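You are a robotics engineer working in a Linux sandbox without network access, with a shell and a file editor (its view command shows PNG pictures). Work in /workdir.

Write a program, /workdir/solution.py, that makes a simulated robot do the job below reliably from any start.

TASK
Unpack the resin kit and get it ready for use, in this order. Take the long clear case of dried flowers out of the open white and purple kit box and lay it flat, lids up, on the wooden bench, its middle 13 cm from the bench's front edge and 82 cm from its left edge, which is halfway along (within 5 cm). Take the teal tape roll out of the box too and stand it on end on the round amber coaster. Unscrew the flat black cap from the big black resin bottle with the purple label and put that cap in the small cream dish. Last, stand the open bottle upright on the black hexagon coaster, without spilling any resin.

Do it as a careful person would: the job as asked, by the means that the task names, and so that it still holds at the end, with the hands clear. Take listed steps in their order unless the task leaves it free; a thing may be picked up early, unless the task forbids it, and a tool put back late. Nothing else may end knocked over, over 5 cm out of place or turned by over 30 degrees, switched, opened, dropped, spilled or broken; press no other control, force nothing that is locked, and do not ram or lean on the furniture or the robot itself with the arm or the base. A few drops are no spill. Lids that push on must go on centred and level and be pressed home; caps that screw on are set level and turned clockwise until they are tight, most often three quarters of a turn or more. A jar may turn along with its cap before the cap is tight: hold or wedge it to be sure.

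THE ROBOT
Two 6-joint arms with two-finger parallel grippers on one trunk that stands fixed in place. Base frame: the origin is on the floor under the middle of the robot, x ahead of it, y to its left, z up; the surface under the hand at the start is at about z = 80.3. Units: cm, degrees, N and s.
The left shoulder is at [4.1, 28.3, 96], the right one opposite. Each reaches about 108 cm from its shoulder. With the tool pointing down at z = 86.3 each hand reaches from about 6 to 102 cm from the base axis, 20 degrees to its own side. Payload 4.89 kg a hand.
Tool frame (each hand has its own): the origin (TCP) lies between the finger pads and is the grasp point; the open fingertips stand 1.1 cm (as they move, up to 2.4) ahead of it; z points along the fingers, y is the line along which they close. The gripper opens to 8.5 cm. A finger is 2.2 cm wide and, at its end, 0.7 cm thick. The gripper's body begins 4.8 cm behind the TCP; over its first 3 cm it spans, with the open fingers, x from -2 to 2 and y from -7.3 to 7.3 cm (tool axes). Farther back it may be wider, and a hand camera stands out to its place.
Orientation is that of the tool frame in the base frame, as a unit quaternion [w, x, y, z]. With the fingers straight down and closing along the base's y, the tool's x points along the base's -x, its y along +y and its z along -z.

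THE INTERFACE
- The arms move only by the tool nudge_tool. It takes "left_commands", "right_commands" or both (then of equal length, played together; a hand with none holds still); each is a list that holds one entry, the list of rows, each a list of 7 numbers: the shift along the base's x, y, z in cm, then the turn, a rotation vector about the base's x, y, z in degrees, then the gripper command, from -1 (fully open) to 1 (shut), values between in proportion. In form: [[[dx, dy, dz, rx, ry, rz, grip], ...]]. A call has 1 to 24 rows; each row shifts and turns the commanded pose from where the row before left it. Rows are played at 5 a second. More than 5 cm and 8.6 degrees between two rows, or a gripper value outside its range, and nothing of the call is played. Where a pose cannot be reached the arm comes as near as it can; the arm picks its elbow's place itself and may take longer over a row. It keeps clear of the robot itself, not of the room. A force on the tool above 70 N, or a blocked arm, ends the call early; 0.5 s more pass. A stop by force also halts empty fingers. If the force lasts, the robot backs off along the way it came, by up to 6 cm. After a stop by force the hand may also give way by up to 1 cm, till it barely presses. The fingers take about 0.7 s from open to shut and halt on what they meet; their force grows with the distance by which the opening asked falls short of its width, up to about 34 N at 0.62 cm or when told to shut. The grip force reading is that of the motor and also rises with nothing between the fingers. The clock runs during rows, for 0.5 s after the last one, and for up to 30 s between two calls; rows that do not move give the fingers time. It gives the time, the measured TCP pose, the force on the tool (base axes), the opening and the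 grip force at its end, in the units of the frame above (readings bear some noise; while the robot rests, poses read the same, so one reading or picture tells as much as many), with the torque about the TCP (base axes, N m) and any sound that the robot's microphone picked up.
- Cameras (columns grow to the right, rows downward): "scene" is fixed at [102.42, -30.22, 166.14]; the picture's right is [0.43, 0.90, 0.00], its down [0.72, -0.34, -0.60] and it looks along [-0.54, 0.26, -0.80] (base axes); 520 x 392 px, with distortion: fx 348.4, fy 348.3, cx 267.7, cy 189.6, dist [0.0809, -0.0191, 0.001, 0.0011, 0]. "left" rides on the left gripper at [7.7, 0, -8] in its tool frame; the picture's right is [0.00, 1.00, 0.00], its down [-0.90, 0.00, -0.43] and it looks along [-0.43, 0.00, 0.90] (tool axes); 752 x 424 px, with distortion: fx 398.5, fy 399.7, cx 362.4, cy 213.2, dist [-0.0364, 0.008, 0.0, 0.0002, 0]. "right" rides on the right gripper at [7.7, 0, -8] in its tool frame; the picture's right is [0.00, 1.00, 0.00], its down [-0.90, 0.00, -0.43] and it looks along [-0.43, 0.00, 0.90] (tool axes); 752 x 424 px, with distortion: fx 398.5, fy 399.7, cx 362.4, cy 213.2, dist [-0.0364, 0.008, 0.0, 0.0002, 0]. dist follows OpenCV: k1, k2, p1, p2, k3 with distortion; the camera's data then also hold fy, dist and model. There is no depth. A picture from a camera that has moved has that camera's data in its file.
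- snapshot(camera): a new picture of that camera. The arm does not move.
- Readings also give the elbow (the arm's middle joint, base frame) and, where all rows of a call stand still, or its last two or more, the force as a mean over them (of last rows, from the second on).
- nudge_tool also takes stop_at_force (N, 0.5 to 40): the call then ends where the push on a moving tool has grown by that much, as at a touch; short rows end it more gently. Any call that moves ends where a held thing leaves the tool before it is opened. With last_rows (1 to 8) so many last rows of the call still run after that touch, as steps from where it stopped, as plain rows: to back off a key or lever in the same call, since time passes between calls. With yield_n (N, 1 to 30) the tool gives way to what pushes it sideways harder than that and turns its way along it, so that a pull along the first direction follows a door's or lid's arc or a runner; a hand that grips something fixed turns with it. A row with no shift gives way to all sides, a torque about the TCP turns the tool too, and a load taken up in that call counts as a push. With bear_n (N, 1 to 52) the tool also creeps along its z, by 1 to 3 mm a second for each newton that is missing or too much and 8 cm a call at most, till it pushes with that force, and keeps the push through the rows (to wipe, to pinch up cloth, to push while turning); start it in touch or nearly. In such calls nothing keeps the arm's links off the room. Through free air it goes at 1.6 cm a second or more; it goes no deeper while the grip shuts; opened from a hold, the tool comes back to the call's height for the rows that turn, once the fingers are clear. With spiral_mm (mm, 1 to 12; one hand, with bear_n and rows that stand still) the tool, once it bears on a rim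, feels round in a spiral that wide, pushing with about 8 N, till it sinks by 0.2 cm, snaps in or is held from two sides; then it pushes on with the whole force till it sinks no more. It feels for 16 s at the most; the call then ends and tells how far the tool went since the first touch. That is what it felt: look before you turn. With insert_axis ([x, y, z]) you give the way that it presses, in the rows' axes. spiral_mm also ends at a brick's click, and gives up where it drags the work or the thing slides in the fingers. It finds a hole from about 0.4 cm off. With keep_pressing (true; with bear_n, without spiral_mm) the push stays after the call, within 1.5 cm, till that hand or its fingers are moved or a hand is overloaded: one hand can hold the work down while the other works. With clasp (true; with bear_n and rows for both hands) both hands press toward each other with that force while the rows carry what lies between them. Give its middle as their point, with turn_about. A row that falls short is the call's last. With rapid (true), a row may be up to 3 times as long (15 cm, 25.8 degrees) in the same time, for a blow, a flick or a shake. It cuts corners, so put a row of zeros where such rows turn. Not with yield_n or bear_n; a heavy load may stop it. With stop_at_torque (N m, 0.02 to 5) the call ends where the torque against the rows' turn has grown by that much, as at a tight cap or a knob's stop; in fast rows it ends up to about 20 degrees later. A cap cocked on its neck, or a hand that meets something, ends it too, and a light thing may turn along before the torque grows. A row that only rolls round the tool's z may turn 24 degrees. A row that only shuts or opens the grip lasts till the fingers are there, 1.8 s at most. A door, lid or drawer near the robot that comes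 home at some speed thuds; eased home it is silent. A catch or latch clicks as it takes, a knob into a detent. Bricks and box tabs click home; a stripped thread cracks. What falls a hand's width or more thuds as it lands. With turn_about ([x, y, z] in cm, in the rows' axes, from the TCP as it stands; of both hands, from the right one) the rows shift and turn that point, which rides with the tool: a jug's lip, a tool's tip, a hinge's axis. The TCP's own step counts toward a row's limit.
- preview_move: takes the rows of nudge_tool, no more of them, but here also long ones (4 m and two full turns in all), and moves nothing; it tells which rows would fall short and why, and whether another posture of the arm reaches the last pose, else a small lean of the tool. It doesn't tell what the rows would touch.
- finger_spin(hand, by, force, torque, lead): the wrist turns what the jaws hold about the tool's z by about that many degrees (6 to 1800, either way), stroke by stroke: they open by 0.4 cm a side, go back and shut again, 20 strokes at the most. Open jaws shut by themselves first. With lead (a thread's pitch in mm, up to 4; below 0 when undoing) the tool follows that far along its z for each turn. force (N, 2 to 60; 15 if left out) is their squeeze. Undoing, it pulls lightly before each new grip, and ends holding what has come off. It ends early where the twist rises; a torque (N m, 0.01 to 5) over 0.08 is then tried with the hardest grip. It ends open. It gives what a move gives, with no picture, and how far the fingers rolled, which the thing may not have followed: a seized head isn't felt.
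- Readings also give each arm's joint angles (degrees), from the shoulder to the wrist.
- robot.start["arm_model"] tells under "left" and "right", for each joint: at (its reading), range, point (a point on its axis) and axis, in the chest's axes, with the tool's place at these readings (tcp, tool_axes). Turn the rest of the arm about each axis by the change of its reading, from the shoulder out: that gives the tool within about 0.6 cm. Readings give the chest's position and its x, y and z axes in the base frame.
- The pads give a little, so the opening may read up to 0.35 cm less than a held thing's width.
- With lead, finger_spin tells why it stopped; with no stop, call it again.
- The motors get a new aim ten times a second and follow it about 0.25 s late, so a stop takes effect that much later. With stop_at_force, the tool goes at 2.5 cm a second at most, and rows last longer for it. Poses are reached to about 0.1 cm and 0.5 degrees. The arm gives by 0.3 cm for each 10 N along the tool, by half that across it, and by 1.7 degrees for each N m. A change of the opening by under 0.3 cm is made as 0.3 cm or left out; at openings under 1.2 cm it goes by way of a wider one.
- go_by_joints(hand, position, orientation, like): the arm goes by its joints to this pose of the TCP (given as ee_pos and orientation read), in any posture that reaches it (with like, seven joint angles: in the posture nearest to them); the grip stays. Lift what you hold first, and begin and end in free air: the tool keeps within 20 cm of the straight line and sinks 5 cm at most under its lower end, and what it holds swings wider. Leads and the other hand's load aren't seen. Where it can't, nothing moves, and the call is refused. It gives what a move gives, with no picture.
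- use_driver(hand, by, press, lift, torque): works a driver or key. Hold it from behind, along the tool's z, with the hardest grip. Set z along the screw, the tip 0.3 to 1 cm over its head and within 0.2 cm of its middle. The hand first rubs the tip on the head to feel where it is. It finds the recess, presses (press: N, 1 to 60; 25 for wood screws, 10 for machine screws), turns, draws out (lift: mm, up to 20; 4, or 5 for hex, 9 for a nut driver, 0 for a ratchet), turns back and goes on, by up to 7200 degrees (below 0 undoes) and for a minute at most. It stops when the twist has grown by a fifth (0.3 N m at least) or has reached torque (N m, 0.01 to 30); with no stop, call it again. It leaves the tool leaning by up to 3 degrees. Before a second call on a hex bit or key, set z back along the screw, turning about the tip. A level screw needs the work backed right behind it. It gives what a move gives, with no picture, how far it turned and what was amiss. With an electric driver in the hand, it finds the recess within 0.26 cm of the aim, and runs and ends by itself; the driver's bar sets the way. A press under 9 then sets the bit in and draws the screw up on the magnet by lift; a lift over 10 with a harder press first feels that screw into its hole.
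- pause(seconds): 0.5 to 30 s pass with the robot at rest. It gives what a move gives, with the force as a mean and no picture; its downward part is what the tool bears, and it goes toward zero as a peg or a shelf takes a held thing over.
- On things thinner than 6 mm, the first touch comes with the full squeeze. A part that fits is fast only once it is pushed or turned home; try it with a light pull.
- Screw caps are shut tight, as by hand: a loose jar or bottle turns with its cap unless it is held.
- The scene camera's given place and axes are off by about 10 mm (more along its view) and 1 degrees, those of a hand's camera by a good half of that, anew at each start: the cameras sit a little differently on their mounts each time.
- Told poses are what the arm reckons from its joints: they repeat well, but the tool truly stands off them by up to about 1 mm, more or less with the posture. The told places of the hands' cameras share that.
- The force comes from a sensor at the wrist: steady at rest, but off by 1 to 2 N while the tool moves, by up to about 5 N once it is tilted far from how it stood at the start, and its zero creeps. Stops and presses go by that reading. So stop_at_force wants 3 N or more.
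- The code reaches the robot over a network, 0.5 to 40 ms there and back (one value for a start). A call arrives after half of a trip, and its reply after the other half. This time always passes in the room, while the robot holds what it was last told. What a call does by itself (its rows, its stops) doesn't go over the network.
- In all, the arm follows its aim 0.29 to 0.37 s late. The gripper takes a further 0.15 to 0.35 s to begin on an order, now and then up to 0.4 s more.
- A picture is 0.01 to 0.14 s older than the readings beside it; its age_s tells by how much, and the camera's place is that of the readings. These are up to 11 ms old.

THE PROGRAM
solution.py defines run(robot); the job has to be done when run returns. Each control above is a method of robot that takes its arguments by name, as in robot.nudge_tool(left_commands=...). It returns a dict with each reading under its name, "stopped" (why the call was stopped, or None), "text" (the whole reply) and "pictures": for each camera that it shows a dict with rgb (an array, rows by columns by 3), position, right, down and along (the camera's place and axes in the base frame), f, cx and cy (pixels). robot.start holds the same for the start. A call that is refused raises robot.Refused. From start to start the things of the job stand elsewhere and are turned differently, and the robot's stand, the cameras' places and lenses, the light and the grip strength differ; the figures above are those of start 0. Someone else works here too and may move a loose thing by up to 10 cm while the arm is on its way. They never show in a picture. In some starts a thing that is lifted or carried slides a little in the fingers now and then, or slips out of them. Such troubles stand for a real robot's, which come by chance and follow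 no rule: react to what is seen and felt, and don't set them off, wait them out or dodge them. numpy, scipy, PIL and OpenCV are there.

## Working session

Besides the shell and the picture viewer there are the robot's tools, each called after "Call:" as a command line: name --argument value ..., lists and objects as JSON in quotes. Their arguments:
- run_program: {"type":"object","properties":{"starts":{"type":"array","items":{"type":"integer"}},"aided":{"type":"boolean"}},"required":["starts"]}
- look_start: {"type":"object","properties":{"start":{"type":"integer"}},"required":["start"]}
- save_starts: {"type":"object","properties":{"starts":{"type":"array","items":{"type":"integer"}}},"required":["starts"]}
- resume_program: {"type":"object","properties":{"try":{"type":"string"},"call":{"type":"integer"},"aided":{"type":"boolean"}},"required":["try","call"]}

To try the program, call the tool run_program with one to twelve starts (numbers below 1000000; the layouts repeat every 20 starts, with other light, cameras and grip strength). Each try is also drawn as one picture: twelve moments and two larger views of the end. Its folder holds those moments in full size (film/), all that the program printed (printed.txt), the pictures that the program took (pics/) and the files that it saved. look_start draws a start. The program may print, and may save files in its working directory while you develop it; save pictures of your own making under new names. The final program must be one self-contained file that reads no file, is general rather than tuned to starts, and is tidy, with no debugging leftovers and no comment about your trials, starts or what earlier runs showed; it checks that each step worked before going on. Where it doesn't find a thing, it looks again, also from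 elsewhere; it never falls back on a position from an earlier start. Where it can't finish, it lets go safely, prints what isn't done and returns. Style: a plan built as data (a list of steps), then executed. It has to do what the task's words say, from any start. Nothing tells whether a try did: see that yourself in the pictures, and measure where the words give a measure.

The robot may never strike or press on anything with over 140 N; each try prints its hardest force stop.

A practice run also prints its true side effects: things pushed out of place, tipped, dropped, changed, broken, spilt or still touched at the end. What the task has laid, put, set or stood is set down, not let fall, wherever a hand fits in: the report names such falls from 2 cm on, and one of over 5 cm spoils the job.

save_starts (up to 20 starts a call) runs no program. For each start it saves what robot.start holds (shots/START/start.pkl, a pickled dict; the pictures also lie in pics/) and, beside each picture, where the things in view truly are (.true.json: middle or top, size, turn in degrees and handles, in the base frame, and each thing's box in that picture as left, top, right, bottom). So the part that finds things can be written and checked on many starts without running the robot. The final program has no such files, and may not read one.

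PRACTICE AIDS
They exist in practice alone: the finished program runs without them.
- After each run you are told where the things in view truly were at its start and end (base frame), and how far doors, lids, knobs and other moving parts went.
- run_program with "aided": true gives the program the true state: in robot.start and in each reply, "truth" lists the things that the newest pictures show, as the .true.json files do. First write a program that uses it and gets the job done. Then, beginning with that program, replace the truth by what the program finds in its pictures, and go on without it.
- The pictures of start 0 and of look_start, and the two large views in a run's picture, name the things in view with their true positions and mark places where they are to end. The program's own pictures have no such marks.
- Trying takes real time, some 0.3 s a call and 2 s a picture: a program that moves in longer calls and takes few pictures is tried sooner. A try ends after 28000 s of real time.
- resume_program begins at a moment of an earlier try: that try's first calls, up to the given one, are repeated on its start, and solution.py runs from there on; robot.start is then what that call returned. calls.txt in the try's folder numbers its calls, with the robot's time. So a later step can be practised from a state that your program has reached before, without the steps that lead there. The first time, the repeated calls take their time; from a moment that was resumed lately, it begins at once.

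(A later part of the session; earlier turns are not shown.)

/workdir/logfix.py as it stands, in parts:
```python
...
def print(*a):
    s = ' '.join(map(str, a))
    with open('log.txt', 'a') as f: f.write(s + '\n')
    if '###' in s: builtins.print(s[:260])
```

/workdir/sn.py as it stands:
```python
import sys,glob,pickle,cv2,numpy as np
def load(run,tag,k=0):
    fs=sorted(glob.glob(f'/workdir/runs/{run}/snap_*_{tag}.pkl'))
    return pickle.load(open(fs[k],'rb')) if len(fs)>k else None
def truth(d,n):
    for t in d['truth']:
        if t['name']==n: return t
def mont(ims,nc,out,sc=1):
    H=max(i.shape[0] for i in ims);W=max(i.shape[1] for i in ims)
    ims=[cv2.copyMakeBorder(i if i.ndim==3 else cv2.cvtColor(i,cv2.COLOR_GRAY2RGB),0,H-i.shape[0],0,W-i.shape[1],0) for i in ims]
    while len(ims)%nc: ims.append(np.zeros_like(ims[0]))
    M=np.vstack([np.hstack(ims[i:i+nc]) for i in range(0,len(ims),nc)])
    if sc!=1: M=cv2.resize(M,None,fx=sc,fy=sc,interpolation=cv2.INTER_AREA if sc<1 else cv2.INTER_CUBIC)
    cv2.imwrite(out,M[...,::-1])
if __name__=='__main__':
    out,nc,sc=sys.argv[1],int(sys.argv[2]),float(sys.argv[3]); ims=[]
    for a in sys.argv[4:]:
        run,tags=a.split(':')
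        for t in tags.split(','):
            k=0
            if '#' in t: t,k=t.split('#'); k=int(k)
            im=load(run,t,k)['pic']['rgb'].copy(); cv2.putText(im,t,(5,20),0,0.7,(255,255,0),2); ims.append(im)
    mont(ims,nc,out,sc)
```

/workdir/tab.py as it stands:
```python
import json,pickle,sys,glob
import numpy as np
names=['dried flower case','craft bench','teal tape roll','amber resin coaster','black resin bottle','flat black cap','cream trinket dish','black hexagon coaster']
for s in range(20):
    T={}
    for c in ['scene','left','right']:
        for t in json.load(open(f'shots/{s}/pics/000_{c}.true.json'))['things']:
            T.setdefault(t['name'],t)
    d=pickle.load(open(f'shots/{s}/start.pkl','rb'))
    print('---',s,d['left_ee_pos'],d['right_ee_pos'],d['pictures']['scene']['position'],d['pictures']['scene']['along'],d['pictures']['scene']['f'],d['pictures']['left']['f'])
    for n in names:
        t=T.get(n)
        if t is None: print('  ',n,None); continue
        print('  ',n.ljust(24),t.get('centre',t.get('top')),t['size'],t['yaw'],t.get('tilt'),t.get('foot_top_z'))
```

View /workdir/view/a.png

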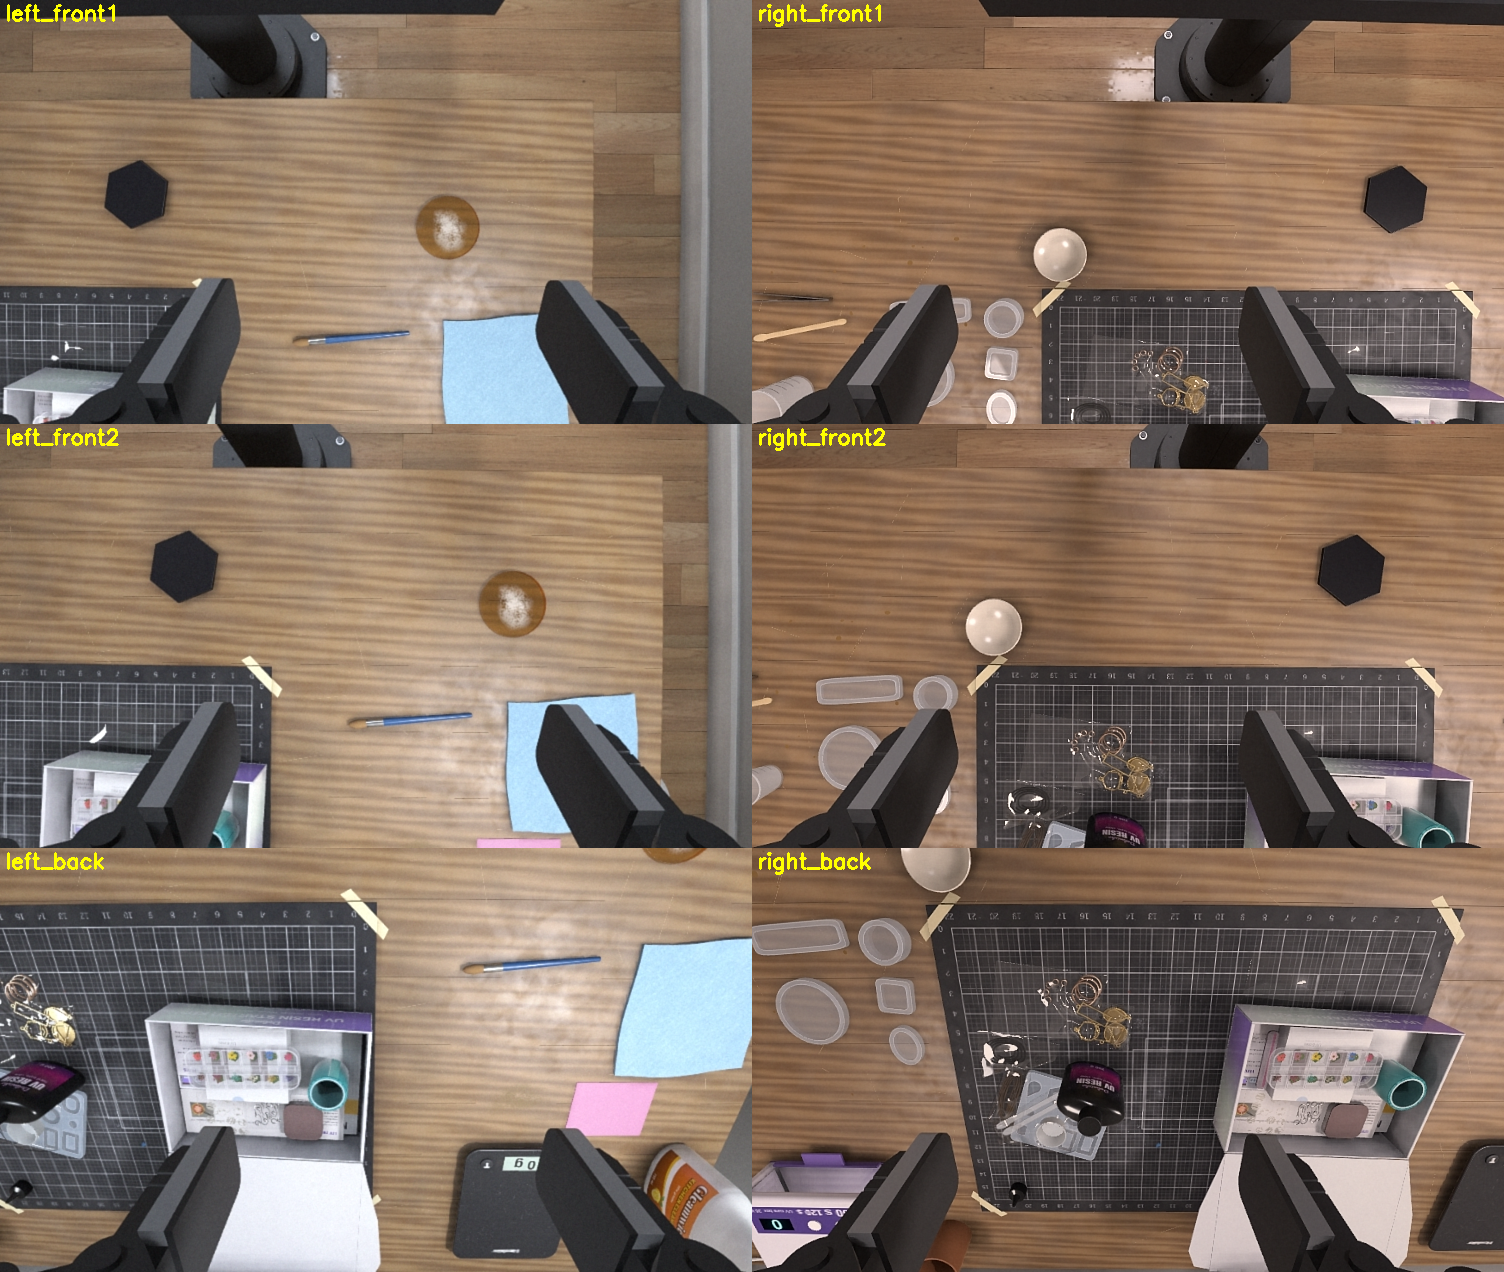

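```bash
cd /workdir; python tab.py; python -c "
from sn import *
d=load('006_start3','right_back')
for t in d['truth']: print(t)
"
```

```text
--- 0 [64.62, 20.51, 107.88] [62.35, -39.13, 105.32] [102.42 -30.22 166.14] [-0.5389  0.2558 -0.8026] 348.4 398.5
   dried flower case        [74.6, -4.7, 85.9] [13.0, 5.0, 1.0] -90.0 0 [85.3, 86.4]
   craft bench              [43.5, -20.0, 80.0] [152.0, 23.0] -90.0 None None
   teal tape roll           [77.0, 5.0, 85.2] [4.5, 4.5, 4.8] -90.0 0 [82.8, 87.6]
   amber resin coaster      [34.7, 22.3, 80.3] [8.6, 8.6, 0.7] -8.0 0 [80.0, 80.7]
   black resin bottle       [78.2, -32.0, 86.0] [8.0, 3.8, 11.4] -105.0 0 [80.3, 91.7]
   flat black cap           [78.2, -32.0, 91.4] [2.8, 2.7, 2.2] -105.0 0 [90.3, 92.5]
   cream trinket dish       [35.0, -31.0, 81.0] [7.2, 7.2, 2.0] -178.0 0 [80.0, 82.0]
   black hexagon coaster    [44.9, 1.2, 80.3] [9.6, 8.3, 0.6] 59.0 0 [80.0, 80.6]
--- 1 [54.89, 11.34, 109.05] [59.09, -36.79, 115.26] [105.32  50.91 166.9 ] [-0.529  -0.468  -0.7079] 396.8 398.5
   dried flower case        [79.6, -4.7, 85.9] [13.0, 5.0, 1.0] -90.0 0 [85.3, 86.4]
   craft bench              [48.5, -20.0, 80.0] [152.0, 23.0] -90.0 None None
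   teal tape roll           [82.0, 5.0, 85.2] [4.5, 4.5, 4.8] -90.0 0 [82.8, 87.6]
   amber resin coaster      [52.2, 38.2, 80.3] [8.6, 8.6, 0.7] -65.0 0 [80.0, 80.7]
   black resin bottle       [83.2, -32.0, 86.0] [8.0, 3.8, 11.4] -105.0 0 [80.3, 91.7]
   flat black cap           [83.2, -32.0, 91.4] [2.8, 2.7, 2.2] -105.0 0 [90.3, 92.5]
   cream trinket dish       [48.4, -69.7, 81.0] [7.2, 7.2, 2.0] 119.0 0 [80.0, 82.0]
   black hexagon coaster    [59.1, -15.3, 80.5] [9.6, 8.3, 0.6] 91.0 2 [80.0, 80.9]
--- 2 [50.46, 24.46, 115.15] [52.63, -19.2, 109.79] [102.88  24.65 173.46] [-0.5246 -0.2353 -0.8182] 431.5 398.5
   dried flower case        [74.6, 5.3, 85.9] [13.0, 5.0, 1.0] -90.0 0 [85.3, 86.4]
   craft bench              [43.5, -10.0, 80.0] [152.0, 23.0] -90.0 None None
   teal tape roll           [77.0, 15.0, 85.2] [4.5, 4.5, 4.8] -90.0 0 [82.8, 87.6]
   amber resin coaster      [53.5, 37.9, 80.3] [8.6, 8.6, 0.7] -6.0 0 [80.0, 80.7]
   black resin bottle       [78.2, -22.0, 86.0] [8.0, 3.8, 11.4] -105.0 0 [80.3, 91.7]
   flat black cap           [78.2, -22.0, 91.4] [2.8, 2.7, 2.2] -105.0 0 [90.3, 92.5]
   cream trinket dish       [48.9, -56.2, 81.0] [7.2, 7.2, 2.0] -66.0 0 [80.0, 82.0]
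   black hexagon coaster    [48.7, 11.1, 80.3] [9.6, 8.3, 0.6] 94.0 0 [80.0, 80.6]
--- 3 [52.74, 18.99, 105.77] [62.73, -37.44, 112.01] [ 99.32 -62.64 150.78] [-0.4972  0.5858 -0.64  ] 406.9 398.5
   dried flower case        [74.6, 0.3, 85.9] [13.0, 5.0, 1.0] -90.0 0 [85.3, 86.4]
   craft bench              [43.5, -15.0, 80.0] [152.0, 23.0] -90.0 None None
   teal tape roll           [77.0, 10.0, 85.2] [4.5, 4.5, 4.8] -90.0 0 [82.8, 87.6]
   amber resin coaster      [48.7, 46.6, 80.3] [8.6, 8.6, 0.7] -43.0 0 [80.0, 80.7]
   black resin bottle       [78.2, -27.0, 86.0] [8.0, 3.8, 11.4] -105.0 0 [80.3, 91.7]
   flat black cap           [78.2, -27.0, 91.4] [2.8, 2.7, 2.2] -105.0 0 [90.3, 92.5]
   cream trinket dish       [52.2, -42.8, 81.0] [7.2, 7.2, 2.0] -44.0 0 [80.0, 82.0]
   black hexagon coaster    [44.3, 3.8, 80.3] [9.6, 8.3, 0.6] -128.0 0 [80.0, 80.6]
--- 4 [57.28, 23.89, 111.39] [59.3, -27.86, 108.1] [ 15.58  72.71 148.41] [ 0.3822 -0.6546 -0.6522] 511.2 398.5
   dried flower case        [79.6, -4.7, 85.9] [13.0, 5.0, 1.0] -90.0 0 [85.3, 86.4]
   craft bench              [48.5, -20.0, 80.0] [152.0, 23.0] -90.0 None None
   teal tape roll           [82.0, 5.0, 85.2] [4.5, 4.5, 4.8] -90.0 0 [82.8, 87.6]
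   amber resin coaster      [57.2, 38.3, 80.3] [8.6, 8.6, 0.7] 53.0 0 [80.0, 80.7]
   black resin bottle       [83.2, -32.0, 86.0] [8.0, 3.8, 11.4] -105.0 0 [80.3, 91.7]
   flat black cap           [83.2, -32.0, 91.4] [2.8, 2.7, 2.2] -105.0 0 [90.3, 92.5]
   cream trinket dish       [41.9, -33.2, 81.0] [7.2, 7.2, 2.0] -69.0 0 [80.0, 82.0]
   black hexagon coaster    [49.4, 20.0, 80.3] [9.6, 8.3, 0.6] 126.0 0 [80.0, 80.6]
--- 5 [50.4, 24.42, 106.3] [63.68, -35.1, 112.65] [107.87 -47.17 173.57] [-0.5506  0.3416 -0.7617] 417.9 398.5
   dried flower case        [79.6, 5.3, 85.9] [13.0, 5.0, 1.0] -90.0 0 [85.3, 86.4]
   craft bench              [48.5, -10.0, 80.0] [152.0, 23.0] -90.0 None None
   teal tape roll           [82.0, 15.0, 85.2] [4.5, 4.5, 4.8] -90.0 0 [82.8, 87.6]
   amber resin coaster      [43.0, 39.6, 80.3] [8.6, 8.6, 0.7] -176.0 0 [80.0, 80.7]
   black resin bottle       [83.2, -22.0, 86.0] [8.0, 3.8, 11.4] -105.0 0 [80.3, 91.7]
   flat black cap           [83.2, -22.0, 91.4] [2.8, 2.7, 2.2] -105.0 0 [90.3, 92.5]
   cream trinket dish       [52.0, -54.0, 81.0] [7.2, 7.2, 2.0] 162.0 0 [80.0, 82.0]
   black hexagon coaster    [46.0, 10.9, 80.3] [9.6, 8.3, 0.6] -131.0 0 [80.0, 80.6]
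--- 6 [54.37, 13.85, 108.66] [55.45, -34.6, 109.46] [ 98.69 -65.44 147.46] [-0.4681  0.631  -0.6187] 439.6 398.5
   dried flower case        [79.6, 0.3, 85.9] [13.0, 5.0, 1.0] -90.0 0 [85.3, 86.4]
   craft bench              [48.5, -15.0, 80.0] [152.0, 23.0] -90.0 None None
   teal tape roll           [82.0, 10.0, 85.2] [4.5, 4.5, 4.8] -90.0 0 [82.8, 87.6]
   amber resin coaster      [53.9, 36.0, 80.3] [8.6, 8.6, 0.7] 77.0 0 [80.0, 80.7]
   black resin bottle       [83.2, -27.0, 86.0] [8.0, 3.8, 11.4] -105.0 0 [80.3, 91.7]
   flat black cap           [83.2, -27.0, 91.4] [2.8, 2.7, 2.2] -105.0 0 [90.3, 92.5]
   cream trinket dish       [48.8, -41.5, 81.0] [7.2, 7.2, 2.0] 179.0 0 [80.0, 82.0]
   black hexagon coaster    [55.5, 0.4, 80.3] [9.6, 8.3, 0.6] 1.0 0 [80.0, 80.6]
--- 7 [57.82, 22.39, 108.53] [60.65, -29.63, 110.93] [ 93.28 -50.53 163.3 ] [-0.3484  0.539  -0.7669] 366.1 398.5
   dried flower case        [84.6, 5.3, 85.9] [13.0, 5.0, 1.0] -90.0 0 [85.3, 86.4]
   craft bench              [53.5, -10.0, 80.0] [152.0, 23.0] -90.0 None None
   teal tape roll           [87.0, 15.0, 85.2] [4.5, 4.5, 4.8] -90.0 0 [82.8, 87.6]
   amber resin coaster      [45.9, 38.2, 80.3] [8.6, 8.6, 0.7] -36.0 0 [80.0, 80.7]
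   black resin bottle       [88.2, -22.0, 86.0] [8.0, 3.8, 11.4] -105.0 0 [80.3, 91.7]
   flat black cap           [88.2, -22.0, 91.4] [2.8, 2.7, 2.2] -105.0 0 [90.3, 92.5]
   cream trinket dish       [50.4, -31.1, 81.0] [7.2, 7.2, 2.0] -115.0 0 [80.0, 82.0]
   black hexagon coaster    [51.5, 6.7, 80.3] [9.6, 8.3, 0.6] -40.0 0 [80.0, 80.6]
--- 8 [60.86, 17.28, 108.3] [48.21, -35.74, 107.93] [ 84.35 -85.07 164.27] [-0.2911  0.6145 -0.7333] 399.3 398.5
   dried flower case        [79.6, -4.7, 85.9] [13.0, 5.0, 1.0] -90.0 0 [85.3, 86.4]
   craft bench              [48.5, -20.0, 80.0] [152.0, 23.0] -90.0 None None
   teal tape roll           [82.0, 5.0, 85.2] [4.5, 4.5, 4.8] -90.0 0 [82.8, 87.6]
   amber resin coaster      [45.3, 14.6, 80.3] [8.6, 8.6, 0.7] -66.0 0 [80.0, 80.7]
   black resin bottle       [83.2, -32.0, 86.0] [8.0, 3.8, 11.4] -105.0 0 [80.3, 91.7]
   flat black cap None
   cream trinket dish       [43.9, -61.4, 81.0] [7.2, 7.2, 2.0] 115.0 0 [80.0, 82.0]
   black hexagon coaster    [41.7, -2.4, 80.3] [9.6, 8.3, 0.6] -99.0 0 [80.0, 80.6]
--- 9 [60.43, 18.45, 106.0] [54.18, -40.3, 110.35] [100.17 -42.54 160.8 ] [-0.5357  0.3428 -0.7717] 352.9 398.5
   dried flower case        [74.6, -4.7, 85.9] [13.0, 5.0, 1.0] -90.0 0 [85.3, 86.4]
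   craft bench              [43.5, -20.0, 80.0] [152.0, 23.0] -90.0 None None
   teal tape roll           [77.0, 5.0, 85.2] [4.5, 4.5, 4.8] -90.0 0 [82.8, 87.6]
   amber resin coaster      [48.3, 2.0, 80.3] [8.6, 8.6, 0.7] -82.0 0 [80.0, 80.7]
   black resin bottle       [78.2, -32.0, 86.0] [8.0, 3.8, 11.4] -105.0 0 [80.3, 91.7]
   flat black cap None
   cream trinket dish       [50.7, -35.4, 81.0] [7.2, 7.2, 2.0] 71.0 0 [80.0, 82.0]
   black hexagon coaster    [42.2, 11.7, 80.3] [9.6, 8.3, 0.6] -1.0 0 [80.0, 80.6]
--- 10 [58.48, 13.24, 110.95] [68.6, -35.9, 107.71] [102.22 -38.58 173.06] [-0.5488  0.2177 -0.8071] 386.8 398.5
   dried flower case        [74.6, -4.7, 85.9] [13.0, 5.0, 1.0] -90.0 0 [85.3, 86.4]
   craft bench              [43.5, -20.0, 80.0] [152.0, 23.0] -90.0 None None
   teal tape roll           [77.0, 5.0, 85.2] [4.5, 4.5, 4.8] -90.0 0 [82.8, 87.6]
   amber resin coaster      [38.2, 25.2, 80.3] [8.6, 8.6, 0.7] 107.0 0 [80.0, 80.7]
   black resin bottle       [78.2, -32.0, 86.0] [8.0, 3.8, 11.4] -105.0 0 [80.3, 91.7]
   flat black cap           [78.2, -32.0, 91.4] [2.8, 2.7, 2.2] -105.0 0 [90.3, 92.5]
   cream trinket dish       [35.4, -51.3, 81.0] [7.2, 7.2, 2.0] -102.0 0 [80.0, 82.0]
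   black hexagon coaster    [36.3, 6.0, 80.3] [9.6, 8.3, 0.6] 157.0 0 [80.0, 80.6]
--- 11 [57.46, 23.59, 113.55] [58.31, -30.68, 108.2] [ 15.42  72.58 146.5 ] [ 0.3475 -0.6926 -0.632 ] 492.9 398.5
   dried flower case        [79.6, 5.3, 85.9] [13.0, 5.0, 1.0] -90.0 0 [85.3, 86.4]
   craft bench              [48.5, -10.0, 80.0] [152.0, 23.0] -90.0 None None
   teal tape roll           [82.0, 15.0, 85.2] [4.5, 4.5, 4.8] -90.0 0 [82.8, 87.6]
   amber resin coaster      [58.3, 37.7, 80.3] [8.6, 8.6, 0.7] 111.0 0 [80.0, 80.7]
   black resin bottle       [83.2, -22.0, 86.0] [8.0, 3.8, 11.4] -105.0 0 [80.3, 91.7]
   flat black cap           [83.2, -22.0, 91.4] [2.8, 2.7, 2.2] -105.0 0 [90.3, 92.5]
   cream trinket dish       [45.5, -25.5, 81.0] [7.2, 7.2, 2.0] -171.0 0 [80.0, 82.0]
   black hexagon coaster    [45.2, 4.4, 80.3] [9.6, 8.3, 0.6] 164.0 0 [80.0, 80.6]
--- 12 [60.14, 26.83, 112.83] [60.98, -26.25, 110.33] [-22.81 109.47 206.33] [ 0.4228 -0.6049 -0.6748] 533.8 398.5
   dried flower case        [74.6, 5.3, 85.9] [13.0, 5.0, 1.0] -90.0 0 [85.3, 86.4]
   craft bench None
   teal tape roll           [77.0, 15.0, 85.2] [4.5, 4.5, 4.8] -90.0 0 [82.8, 87.6]
   amber resin coaster      [37.2, 34.8, 80.3] [8.6, 8.6, 0.7] -170.0 0 [80.0, 80.7]
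   black resin bottle       [78.2, -22.0, 86.0] [8.0, 3.8, 11.4] -105.0 0 [80.3, 91.7]
   flat black cap           [78.2, -22.0, 91.4] [2.8, 2.7, 2.2] -105.0 0 [90.3, 92.5]
   cream trinket dish       [51.5, -54.9, 81.0] [7.2, 7.2, 2.0] -60.0 0 [80.0, 82.0]
   black hexagon coaster    [41.7, 20.2, 80.3] [9.6, 8.3, 0.6] -159.0 0 [80.0, 80.6]
--- 13 [54.53, 12.91, 105.14] [52.58, -33.57, 114.46] [112.77 -28.56 173.69] [-0.5196  0.1583 -0.8396] 424.1 398.5
   dried flower case        [84.6, -4.7, 85.9] [13.0, 5.0, 1.0] -90.0 0 [85.3, 86.4]
   craft bench              [53.5, -20.0, 80.0] [152.0, 23.0] -90.0 None None
   teal tape roll           [87.0, 5.0, 85.2] [4.5, 4.5, 4.8] -90.0 0 [82.8, 87.6]
   amber resin coaster      [47.2, 26.6, 80.3] [8.6, 8.6, 0.7] 1.0 0 [80.0, 80.7]
   black resin bottle       [88.2, -32.0, 86.0] [8.0, 3.8, 11.4] -105.0 0 [80.3, 91.7]
   flat black cap None
   cream trinket dish       [58.4, -44.6, 81.0] [7.2, 7.2, 2.0] 149.0 0 [80.0, 82.0]
   black hexagon coaster    [59.0, 3.5, 80.3] [9.6, 8.3, 0.6] 80.0 0 [80.0, 80.6]
--- 14 [52.91, 18.43, 105.64] [64.55, -31.61, 108.03] [ 74.04  67.66 144.19] [-0.2543 -0.7074 -0.6595] 433.3 398.5
   dried flower case        [79.6, 0.3, 85.9] [13.0, 5.0, 1.0] -90.0 0 [85.3, 86.4]
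   craft bench              [48.5, -15.0, 80.0] [152.0, 23.0] -90.0 None None
   teal tape roll           [82.0, 10.0, 85.2] [4.5, 4.5, 4.8] -90.0 0 [82.8, 87.6]
   amber resin coaster      [63.3, 31.3, 80.3] [8.6, 8.6, 0.7] -171.0 0 [80.0, 80.7]
   black resin bottle       [83.2, -27.0, 86.0] [8.0, 3.8, 11.4] -105.0 0 [80.3, 91.7]
   flat black cap           [83.2, -27.0, 91.4] [2.8, 2.7, 2.2] -105.0 0 [90.3, 92.5]
   cream trinket dish       [56.2, -40.9, 81.0] [7.2, 7.2, 2.0] -174.0 0 [80.0, 82.0]
   black hexagon coaster    [45.3, 14.8, 80.3] [9.6, 8.3, 0.6] 174.0 0 [80.0, 80.6]
--- 15 [53.77, 15.85, 111.27] [60.64, -32.44, 105.8] [107.15 -26.38 171.81] [-0.5737  0.1409 -0.8069] 390.9 398.5
   dried flower case        [79.6, 5.3, 85.9] [13.0, 5.0, 1.0] -90.0 0 [85.3, 86.4]
   craft bench              [48.5, -10.0, 80.0] [152.0, 23.0] -90.0 None None
   teal tape roll           [82.0, 15.0, 85.2] [4.5, 4.5, 4.8] -90.0 0 [82.8, 87.6]
   amber resin coaster      [54.9, 28.4, 80.3] [8.6, 8.6, 0.7] -105.0 0 [80.0, 80.7]
   black resin bottle       [83.2, -22.0, 86.0] [8.0, 3.8, 11.4] -105.0 0 [80.3, 91.7]
   flat black cap           [83.2, -22.0, 91.4] [2.8, 2.7, 2.2] -105.0 0 [90.3, 92.5]
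   cream trinket dish       [48.5, -55.3, 81.0] [7.2, 7.2, 2.0] -38.0 0 [80.0, 82.0]
   black hexagon coaster    [40.6, 17.2, 80.3] [9.6, 8.3, 0.6] 99.0 0 [80.0, 80.6]
--- 16 [57.92, 14.52, 109.74] [59.95, -31.9, 106.68] [115.02 -12.38 170.02] [-0.5816 -0.0774 -0.8098] 425.0 398.5
   dried flower case        [84.6, -4.7, 85.9] [13.0, 5.0, 1.0] -90.0 0 [85.3, 86.4]
   craft bench              [53.5, -20.0, 80.0] [152.0, 23.0] -90.0 None None
   teal tape roll           [87.0, 5.0, 85.2] [4.5, 4.5, 4.8] -90.0 0 [82.8, 87.6]
   amber resin coaster      [62.8, 15.8, 80.3] [8.6, 8.6, 0.7] -137.0 0 [80.0, 80.7]
   black resin bottle       [88.2, -32.0, 86.0] [8.0, 3.8, 11.4] -105.0 0 [80.3, 91.7]
   flat black cap           [88.2, -32.0, 91.4] [2.8, 2.7, 2.2] -105.0 0 [90.3, 92.5]
   cream trinket dish       [48.9, -67.4, 81.0] [7.2, 7.2, 2.0] 15.0 0 [80.0, 82.0]
   black hexagon coaster    [46.7, -0.1, 80.3] [9.6, 8.3, 0.6] -58.0 0 [80.0, 80.6]
--- 17 [54.98, 10.95, 110.27] [63.53, -30.82, 106.62] [115.46  14.14 163.49] [-0.5658 -0.2632 -0.7814] 433.4 398.5
   dried flower case        [84.6, 0.3, 85.9] [13.0, 5.0, 1.0] -90.0 0 [85.3, 86.4]
   craft bench              [53.5, -15.0, 80.0] [152.0, 23.0] -90.0 None None
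   teal tape roll           [87.0, 10.0, 85.2] [4.5, 4.5, 4.8] -90.0 0 [82.8, 87.6]
   amber resin coaster      [65.4, 20.5, 80.3] [8.6, 8.6, 0.7] 15.0 0 [80.0, 80.7]
   black resin bottle       [88.2, -27.0, 86.0] [8.0, 3.8, 11.4] -105.0 0 [80.3, 91.7]
   flat black cap           [88.2, -27.0, 91.4] [2.8, 2.7, 2.2] -105.0 0 [90.3, 92.5]
   cream trinket dish       [60.9, -64.3, 81.0] [7.2, 7.2, 2.0] -23.0 0 [80.0, 82.0]
   black hexagon coaster    [49.4, -0.5, 80.3] [9.6, 8.3, 0.6] -138.0 0 [80.0, 80.6]
--- 18 [53.18, 17.75, 109.06] [48.05, -28.84, 111.78] [ 84.46  61.43 166.3 ] [-0.3846 -0.5261 -0.7585] 403.0 398.5
   dried flower case        [74.6, 0.3, 85.9] [13.0, 5.0, 1.0] -90.0 0 [85.3, 86.4]
   craft bench              [43.5, -15.0, 80.0] [152.0, 23.0] -90.0 None None
   teal tape roll           [77.0, 10.0, 85.2] [4.5, 4.5, 4.8] -90.0 0 [82.8, 87.6]
   amber resin coaster      [49.5, 43.1, 80.3] [8.6, 8.6, 0.7] -20.0 0 [80.0, 80.7]
   black resin bottle       [78.2, -27.0, 86.0] [8.0, 3.8, 11.4] -105.0 0 [80.3, 91.7]
   flat black cap None
   cream trinket dish       [40.3, -61.2, 81.0] [7.2, 7.2, 2.0] 132.0 0 [80.0, 82.0]
   black hexagon coaster    [49.7, 2.7, 80.3] [9.6, 8.3, 0.6] -115.0 0 [80.0, 80.6]
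--- 19 [65.38, 23.96, 107.75] [61.33, -42.42, 108.65] [103.8    6.58 170.24] [-0.5094 -0.1764 -0.8423] 413.0 398.5
   dried flower case        [79.6, 0.3, 85.9] [13.0, 5.0, 1.0] -90.0 0 [85.3, 86.4]
   craft bench              [48.5, -15.0, 80.0] [152.0, 23.0] -90.0 None None
   teal tape roll           [82.0, 10.0, 85.2] [4.5, 4.5, 4.8] -90.0 0 [82.8, 87.6]
   amber resin coaster      [46.9, 17.4, 80.3] [8.6, 8.6, 0.7] -9.0 0 [80.0, 80.7]
   black resin bottle       [83.2, -27.0, 86.0] [8.0, 3.8, 11.4] -105.0 0 [80.3, 91.7]
   flat black cap           [83.2, -27.0, 91.4] [2.8, 2.7, 2.2] -105.0 0 [90.3, 92.5]
   cream trinket dish       [51.0, -56.4, 81.0] [7.2, 7.2, 2.0] -165.0 0 [80.0, 82.0]
   black hexagon coaster    [41.4, 6.4, 80.3] [9.6, 8.3, 0.6] 103.0 0 [80.0, 80.6]
{'name': 'dried flower case', 'centre': [74.6, 0.3, 85.9], 'size': [13.0, 5.0, 1.0], 'yaw': -90.0, 'tilt': 0, 'foot_top_z': [85.3, 86.4]}
{'name': 'craft bench', 'top': [43.5, -15.0, 80.0], 'size': [152.0, 23.0], 'yaw': -90.0}
{'name': 'teal tape roll', 'centre': [77.0, 10.0, 85.2], 'size': [4.5, 4.5, 4.8], 'yaw': -90.0, 'tilt': 0, 'foot_top_z': [82.8, 87.6]}
{'name': 'amber resin coaster', 'centre': [48.7, 46.6, 80.3], 'size': [8.6, 8.6, 0.7], 'yaw': -43.0, 'tilt': 0, 'foot_top_z': [80.0, 80.7]}
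{'name': 'black resin bottle', 'centre': [78.2, -27.0, 86.0], 'size': [8.0, 3.8, 11.4], 'yaw': -105.0, 'tilt': 0, 'foot_top_z': [80.3, 91.7]}
{'name': 'cream trinket dish', 'centre': [52.2, -42.8, 81.0], 'size': [7.2, 7.2, 2.0], 'yaw': -44.0, 'tilt': 0, 'foot_top_z': [80.0, 82.0]}
{'name': 'black hexagon coaster', 'centre': [44.3, 3.8, 80.3], 'size': [9.6, 8.3, 0.6], 'yaw': -128.0, 'tilt': 0, 'foot_top_z': [80.0, 80.6]}
{'name': 'flat black cap', 'centre': [78.2, -27.0, 91.4], 'size': [2.8, 2.7, 2.2], 'yaw': -105.0, 'tilt': 0, 'foot_top_z': [90.3, 92.5]}
{'name': 'small powder brush', 'centre': [63.8, 33.5, 80.4], 'size': [16.0, 1.3, 1.1], 'yaw': -85.0, 'tilt': 1, 'foot_top_z': [79.7, 81.2]}
{'name': 'gold jump ring', 'centre': [67.1, -32.6, 80.4], 'size': [0.8, 0.8, 0.1], 'yaw': -40.0, 'tilt': 0, 'foot_top_z': [80.3, 80.4]}
{'name': 'large zip bag', 'centre': [68.5, -32.7, 80.5], 'corners': [[73.2, -27.3, 80.3], [65.0, -25.0, 80.5], [63.3, -38.3, 80.3], [72.5, -39.9, 80.8]], 'top_z': 81.4}
{'name': 'key ring', 'centre': [66.4, -27.3, 80.5], 'size': [3.1, 3.1, 0.3], 'yaw': -90.0, 'tilt': 2, 'foot_top_z': [80.3, 80.7]}
{'name': 'purple sprig lid', 'centre': [76.1, 5.6, 86.5], 'handles': [[77.0, 5.2, 86.5]], 'moves': 'turns', 'axis': [0.0, -1.0, 0.0], 'pivot': [75.1, 5.6, 86.5], 'now': -0.0, 'shut_open': [0.0, 100.0]}
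{'name': 'oblong bezel frame', 'centre': [69.5, -27.0, 81.3], 'size': [1.6, 4.4, 0.2], 'yaw': 150.0, 'tilt': 5, 'foot_top_z': [81.1, 81.6]}
{'name': 'deep paperweight mould', 'centre': [61.0, -50.5, 81.0], 'size': [5.0, 5.0, 2.0], 'yaw': -90.0, 'tilt': 0, 'foot_top_z': [80.0, 82.0]}
{'name': 'bookmark mould', 'centre': [60.5, -61.0, 80.3], 'size': [11.2, 3.3, 0.7], 'yaw': -86.0, 'tilt': 0, 'foot_top_z': [80.0, 80.7]}
{'name': 'square tile mould', 'centre': [67.5, -51.0, 80.4], 'size': [4.2, 4.2, 0.9], 'yaw': -96.0, 'tilt': 0, 'foot_top_z': [80.0, 80.9]}
{'name': 'white blossom lid', 'centre': [73.1, 1.3, 86.5], 'handles': [[72.1, 1.3, 86.5]], 'moves': 'turns', 'axis': [0.0, 1.0, 0.0], 'pivot': [74.1, 1.3, 86.5], 'now': -0.0, 'shut_open': [0.0, 100.0]}
{'name': 'yellow sprig lid', 'centre': [76.1, 3.5, 86.5], 'handles': [[77.1, 3.5, 86.5]], 'moves': 'turns', 'axis': [0.0, -1.0, 0.0], 'pivot': [75.1, 3.5, 86.5], 'now': -0.0, 'shut_open': [0.0, 100.0]}
{'name': 'dried white blossom', 'centre': [73.1, 1.2, 85.7], 'size': [1.3, 1.3, 0.2], 'yaw': 154.0, 'tilt': 10, 'foot_top_z': [85.5, 85.9]}
{'name': 'yellow blossom lid', 'centre': [73.1, -0.8, 86.5], 'handles': [[72.1, -0.8, 86.5]], 'moves': 'turns', 'axis': [0.0, 1.0, 0.0], 'pivot': [74.1, -0.8, 86.5], 'now': -0.0, 'shut_open': [0.0, 100.0]}
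{'name': 'dried yellow sprig', 'centre': [76.0, 3.3, 85.7], 'size': [1.5, 1.5, 0.2], 'yaw': 130.0, 'tilt': 9, 'foot_top_z': [85.4, 85.9]}
{'name': 'cream sprig lid', 'centre': [76.1, 1.3, 86.5], 'handles': [[77.1, 1.3, 86.5]], 'moves': 'turns', 'axis': [0.0, -1.0, 0.0], 'pivot': [75.1, 1.3, 86.5], 'now': -0.0, 'shut_open': [0.0, 100.0]}
{'name': 'dried leaf', 'centre': [75.9, 5.5, 85.5], 'size': [1.4, 0.7, 0.1], 'yaw': -21.0, 'tilt': 0, 'foot_top_z': [85.5, 85.6]}
{'name': 'dried yellow blossom', 'centre': [73.1, -1.0, 85.7], 'size': [1.3, 1.3, 0.2], 'yaw': 25.0, 'tilt': 11, 'foot_top_z': [85.4, 85.9]}
{'name': 'pink blossom lid', 'centre': [73.1, 5.6, 86.5], 'handles': [[72.2, 5.2, 86.5]], 'moves': 'turns', 'axis': [0.0, 1.0, 0.0], 'pivot': [74.1, 5.6, 86.5], 'now': -0.0, 'shut_open': [0.0, 100.0]}
{'name': 'blue blossom lid', 'centre': [73.1, 3.5, 86.5], 'handles': [[72.1, 3.5, 86.5]], 'moves': 'turns', 'axis': [0.0, 1.0, 0.0], 'pivot': [74.1, 3.5, 86.5], 'now': -0.0, 'shut_open': [0.0, 100.0]}
{'name': 'dried pink blossom', 'centre': [73.3, 5.5, 85.7], 'size': [1.2, 1.2, 0.2], 'yaw': 132.0, 'tilt': 0, 'foot_top_z': [85.6, 85.8]}
{'name': 'dried blue blossom', 'centre': [73.1, 3.3, 85.7], 'size': [1.3, 1.3, 0.2], 'yaw': -95.0, 'tilt': 10, 'foot_top_z': [85.4, 85.9]}
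{'name': 'dried purple sprig', 'centre': [75.9, 5.5, 85.7], 'size': [1.4, 1.4, 0.2], 'yaw': 6.0, 'tilt': 0, 'foot_top_z': [85.6, 85.8]}
{'name': 'blue wiping cloth', 'centre': [69.3, 54.8, 80.3], 'corners': [[78.0, 47.1, 80.3], [76.8, 63.7, 80.3], [60.1, 62.7, 80.3], [61.3, 46.1, 80.4]], 'top_z': 80.5, 'own_corners': [[60.1, 62.7, 80.3], [61.3, 46.1, 80.4], [78.0, 47.1, 80.3], [76.8, 63.7, 80.3]], 'lies_open': 1.0}
{'name': 'zip bag', 'centre': [70.8, -27.3, 80.9], 'corners': [[75.0, -22.5, 80.4], [68.8, -21.8, 80.4], [66.4, -31.5, 80.8], [73.2, -32.7, 80.5]], 'top_z': 81.8}
{'name': 'teardrop bezel frame', 'centre': [70.0, -23.8, 80.8], 'size': [1.7, 3.0, 0.2], 'yaw': -11.0, 'tilt': 3, 'foot_top_z': [80.6, 81.0]}
{'name': 'oval bezel tray', 'centre': [69.9, -24.1, 80.5], 'size': [1.9, 3.3, 0.3], 'yaw': -8.0, 'tilt': 3, 'foot_top_z': [80.3, 80.8]}
```

```bash
cd /workdir; python sn.py view/a.png 3 0.85 006_start3:caseA,caseB,caseC,caseHeld,caseLaid,tapeA,tapeB,amberHeld,amberOver,tapeStood,bottleA,bottleB; python sn.py view/b.png 3 0.85 006_start3:bottleC,bottleSet,left_prehold,right_prehold,held,atcap,dishHeld,dishOver,capIn,openA,hexOver,done
```

```text
(no output)
```

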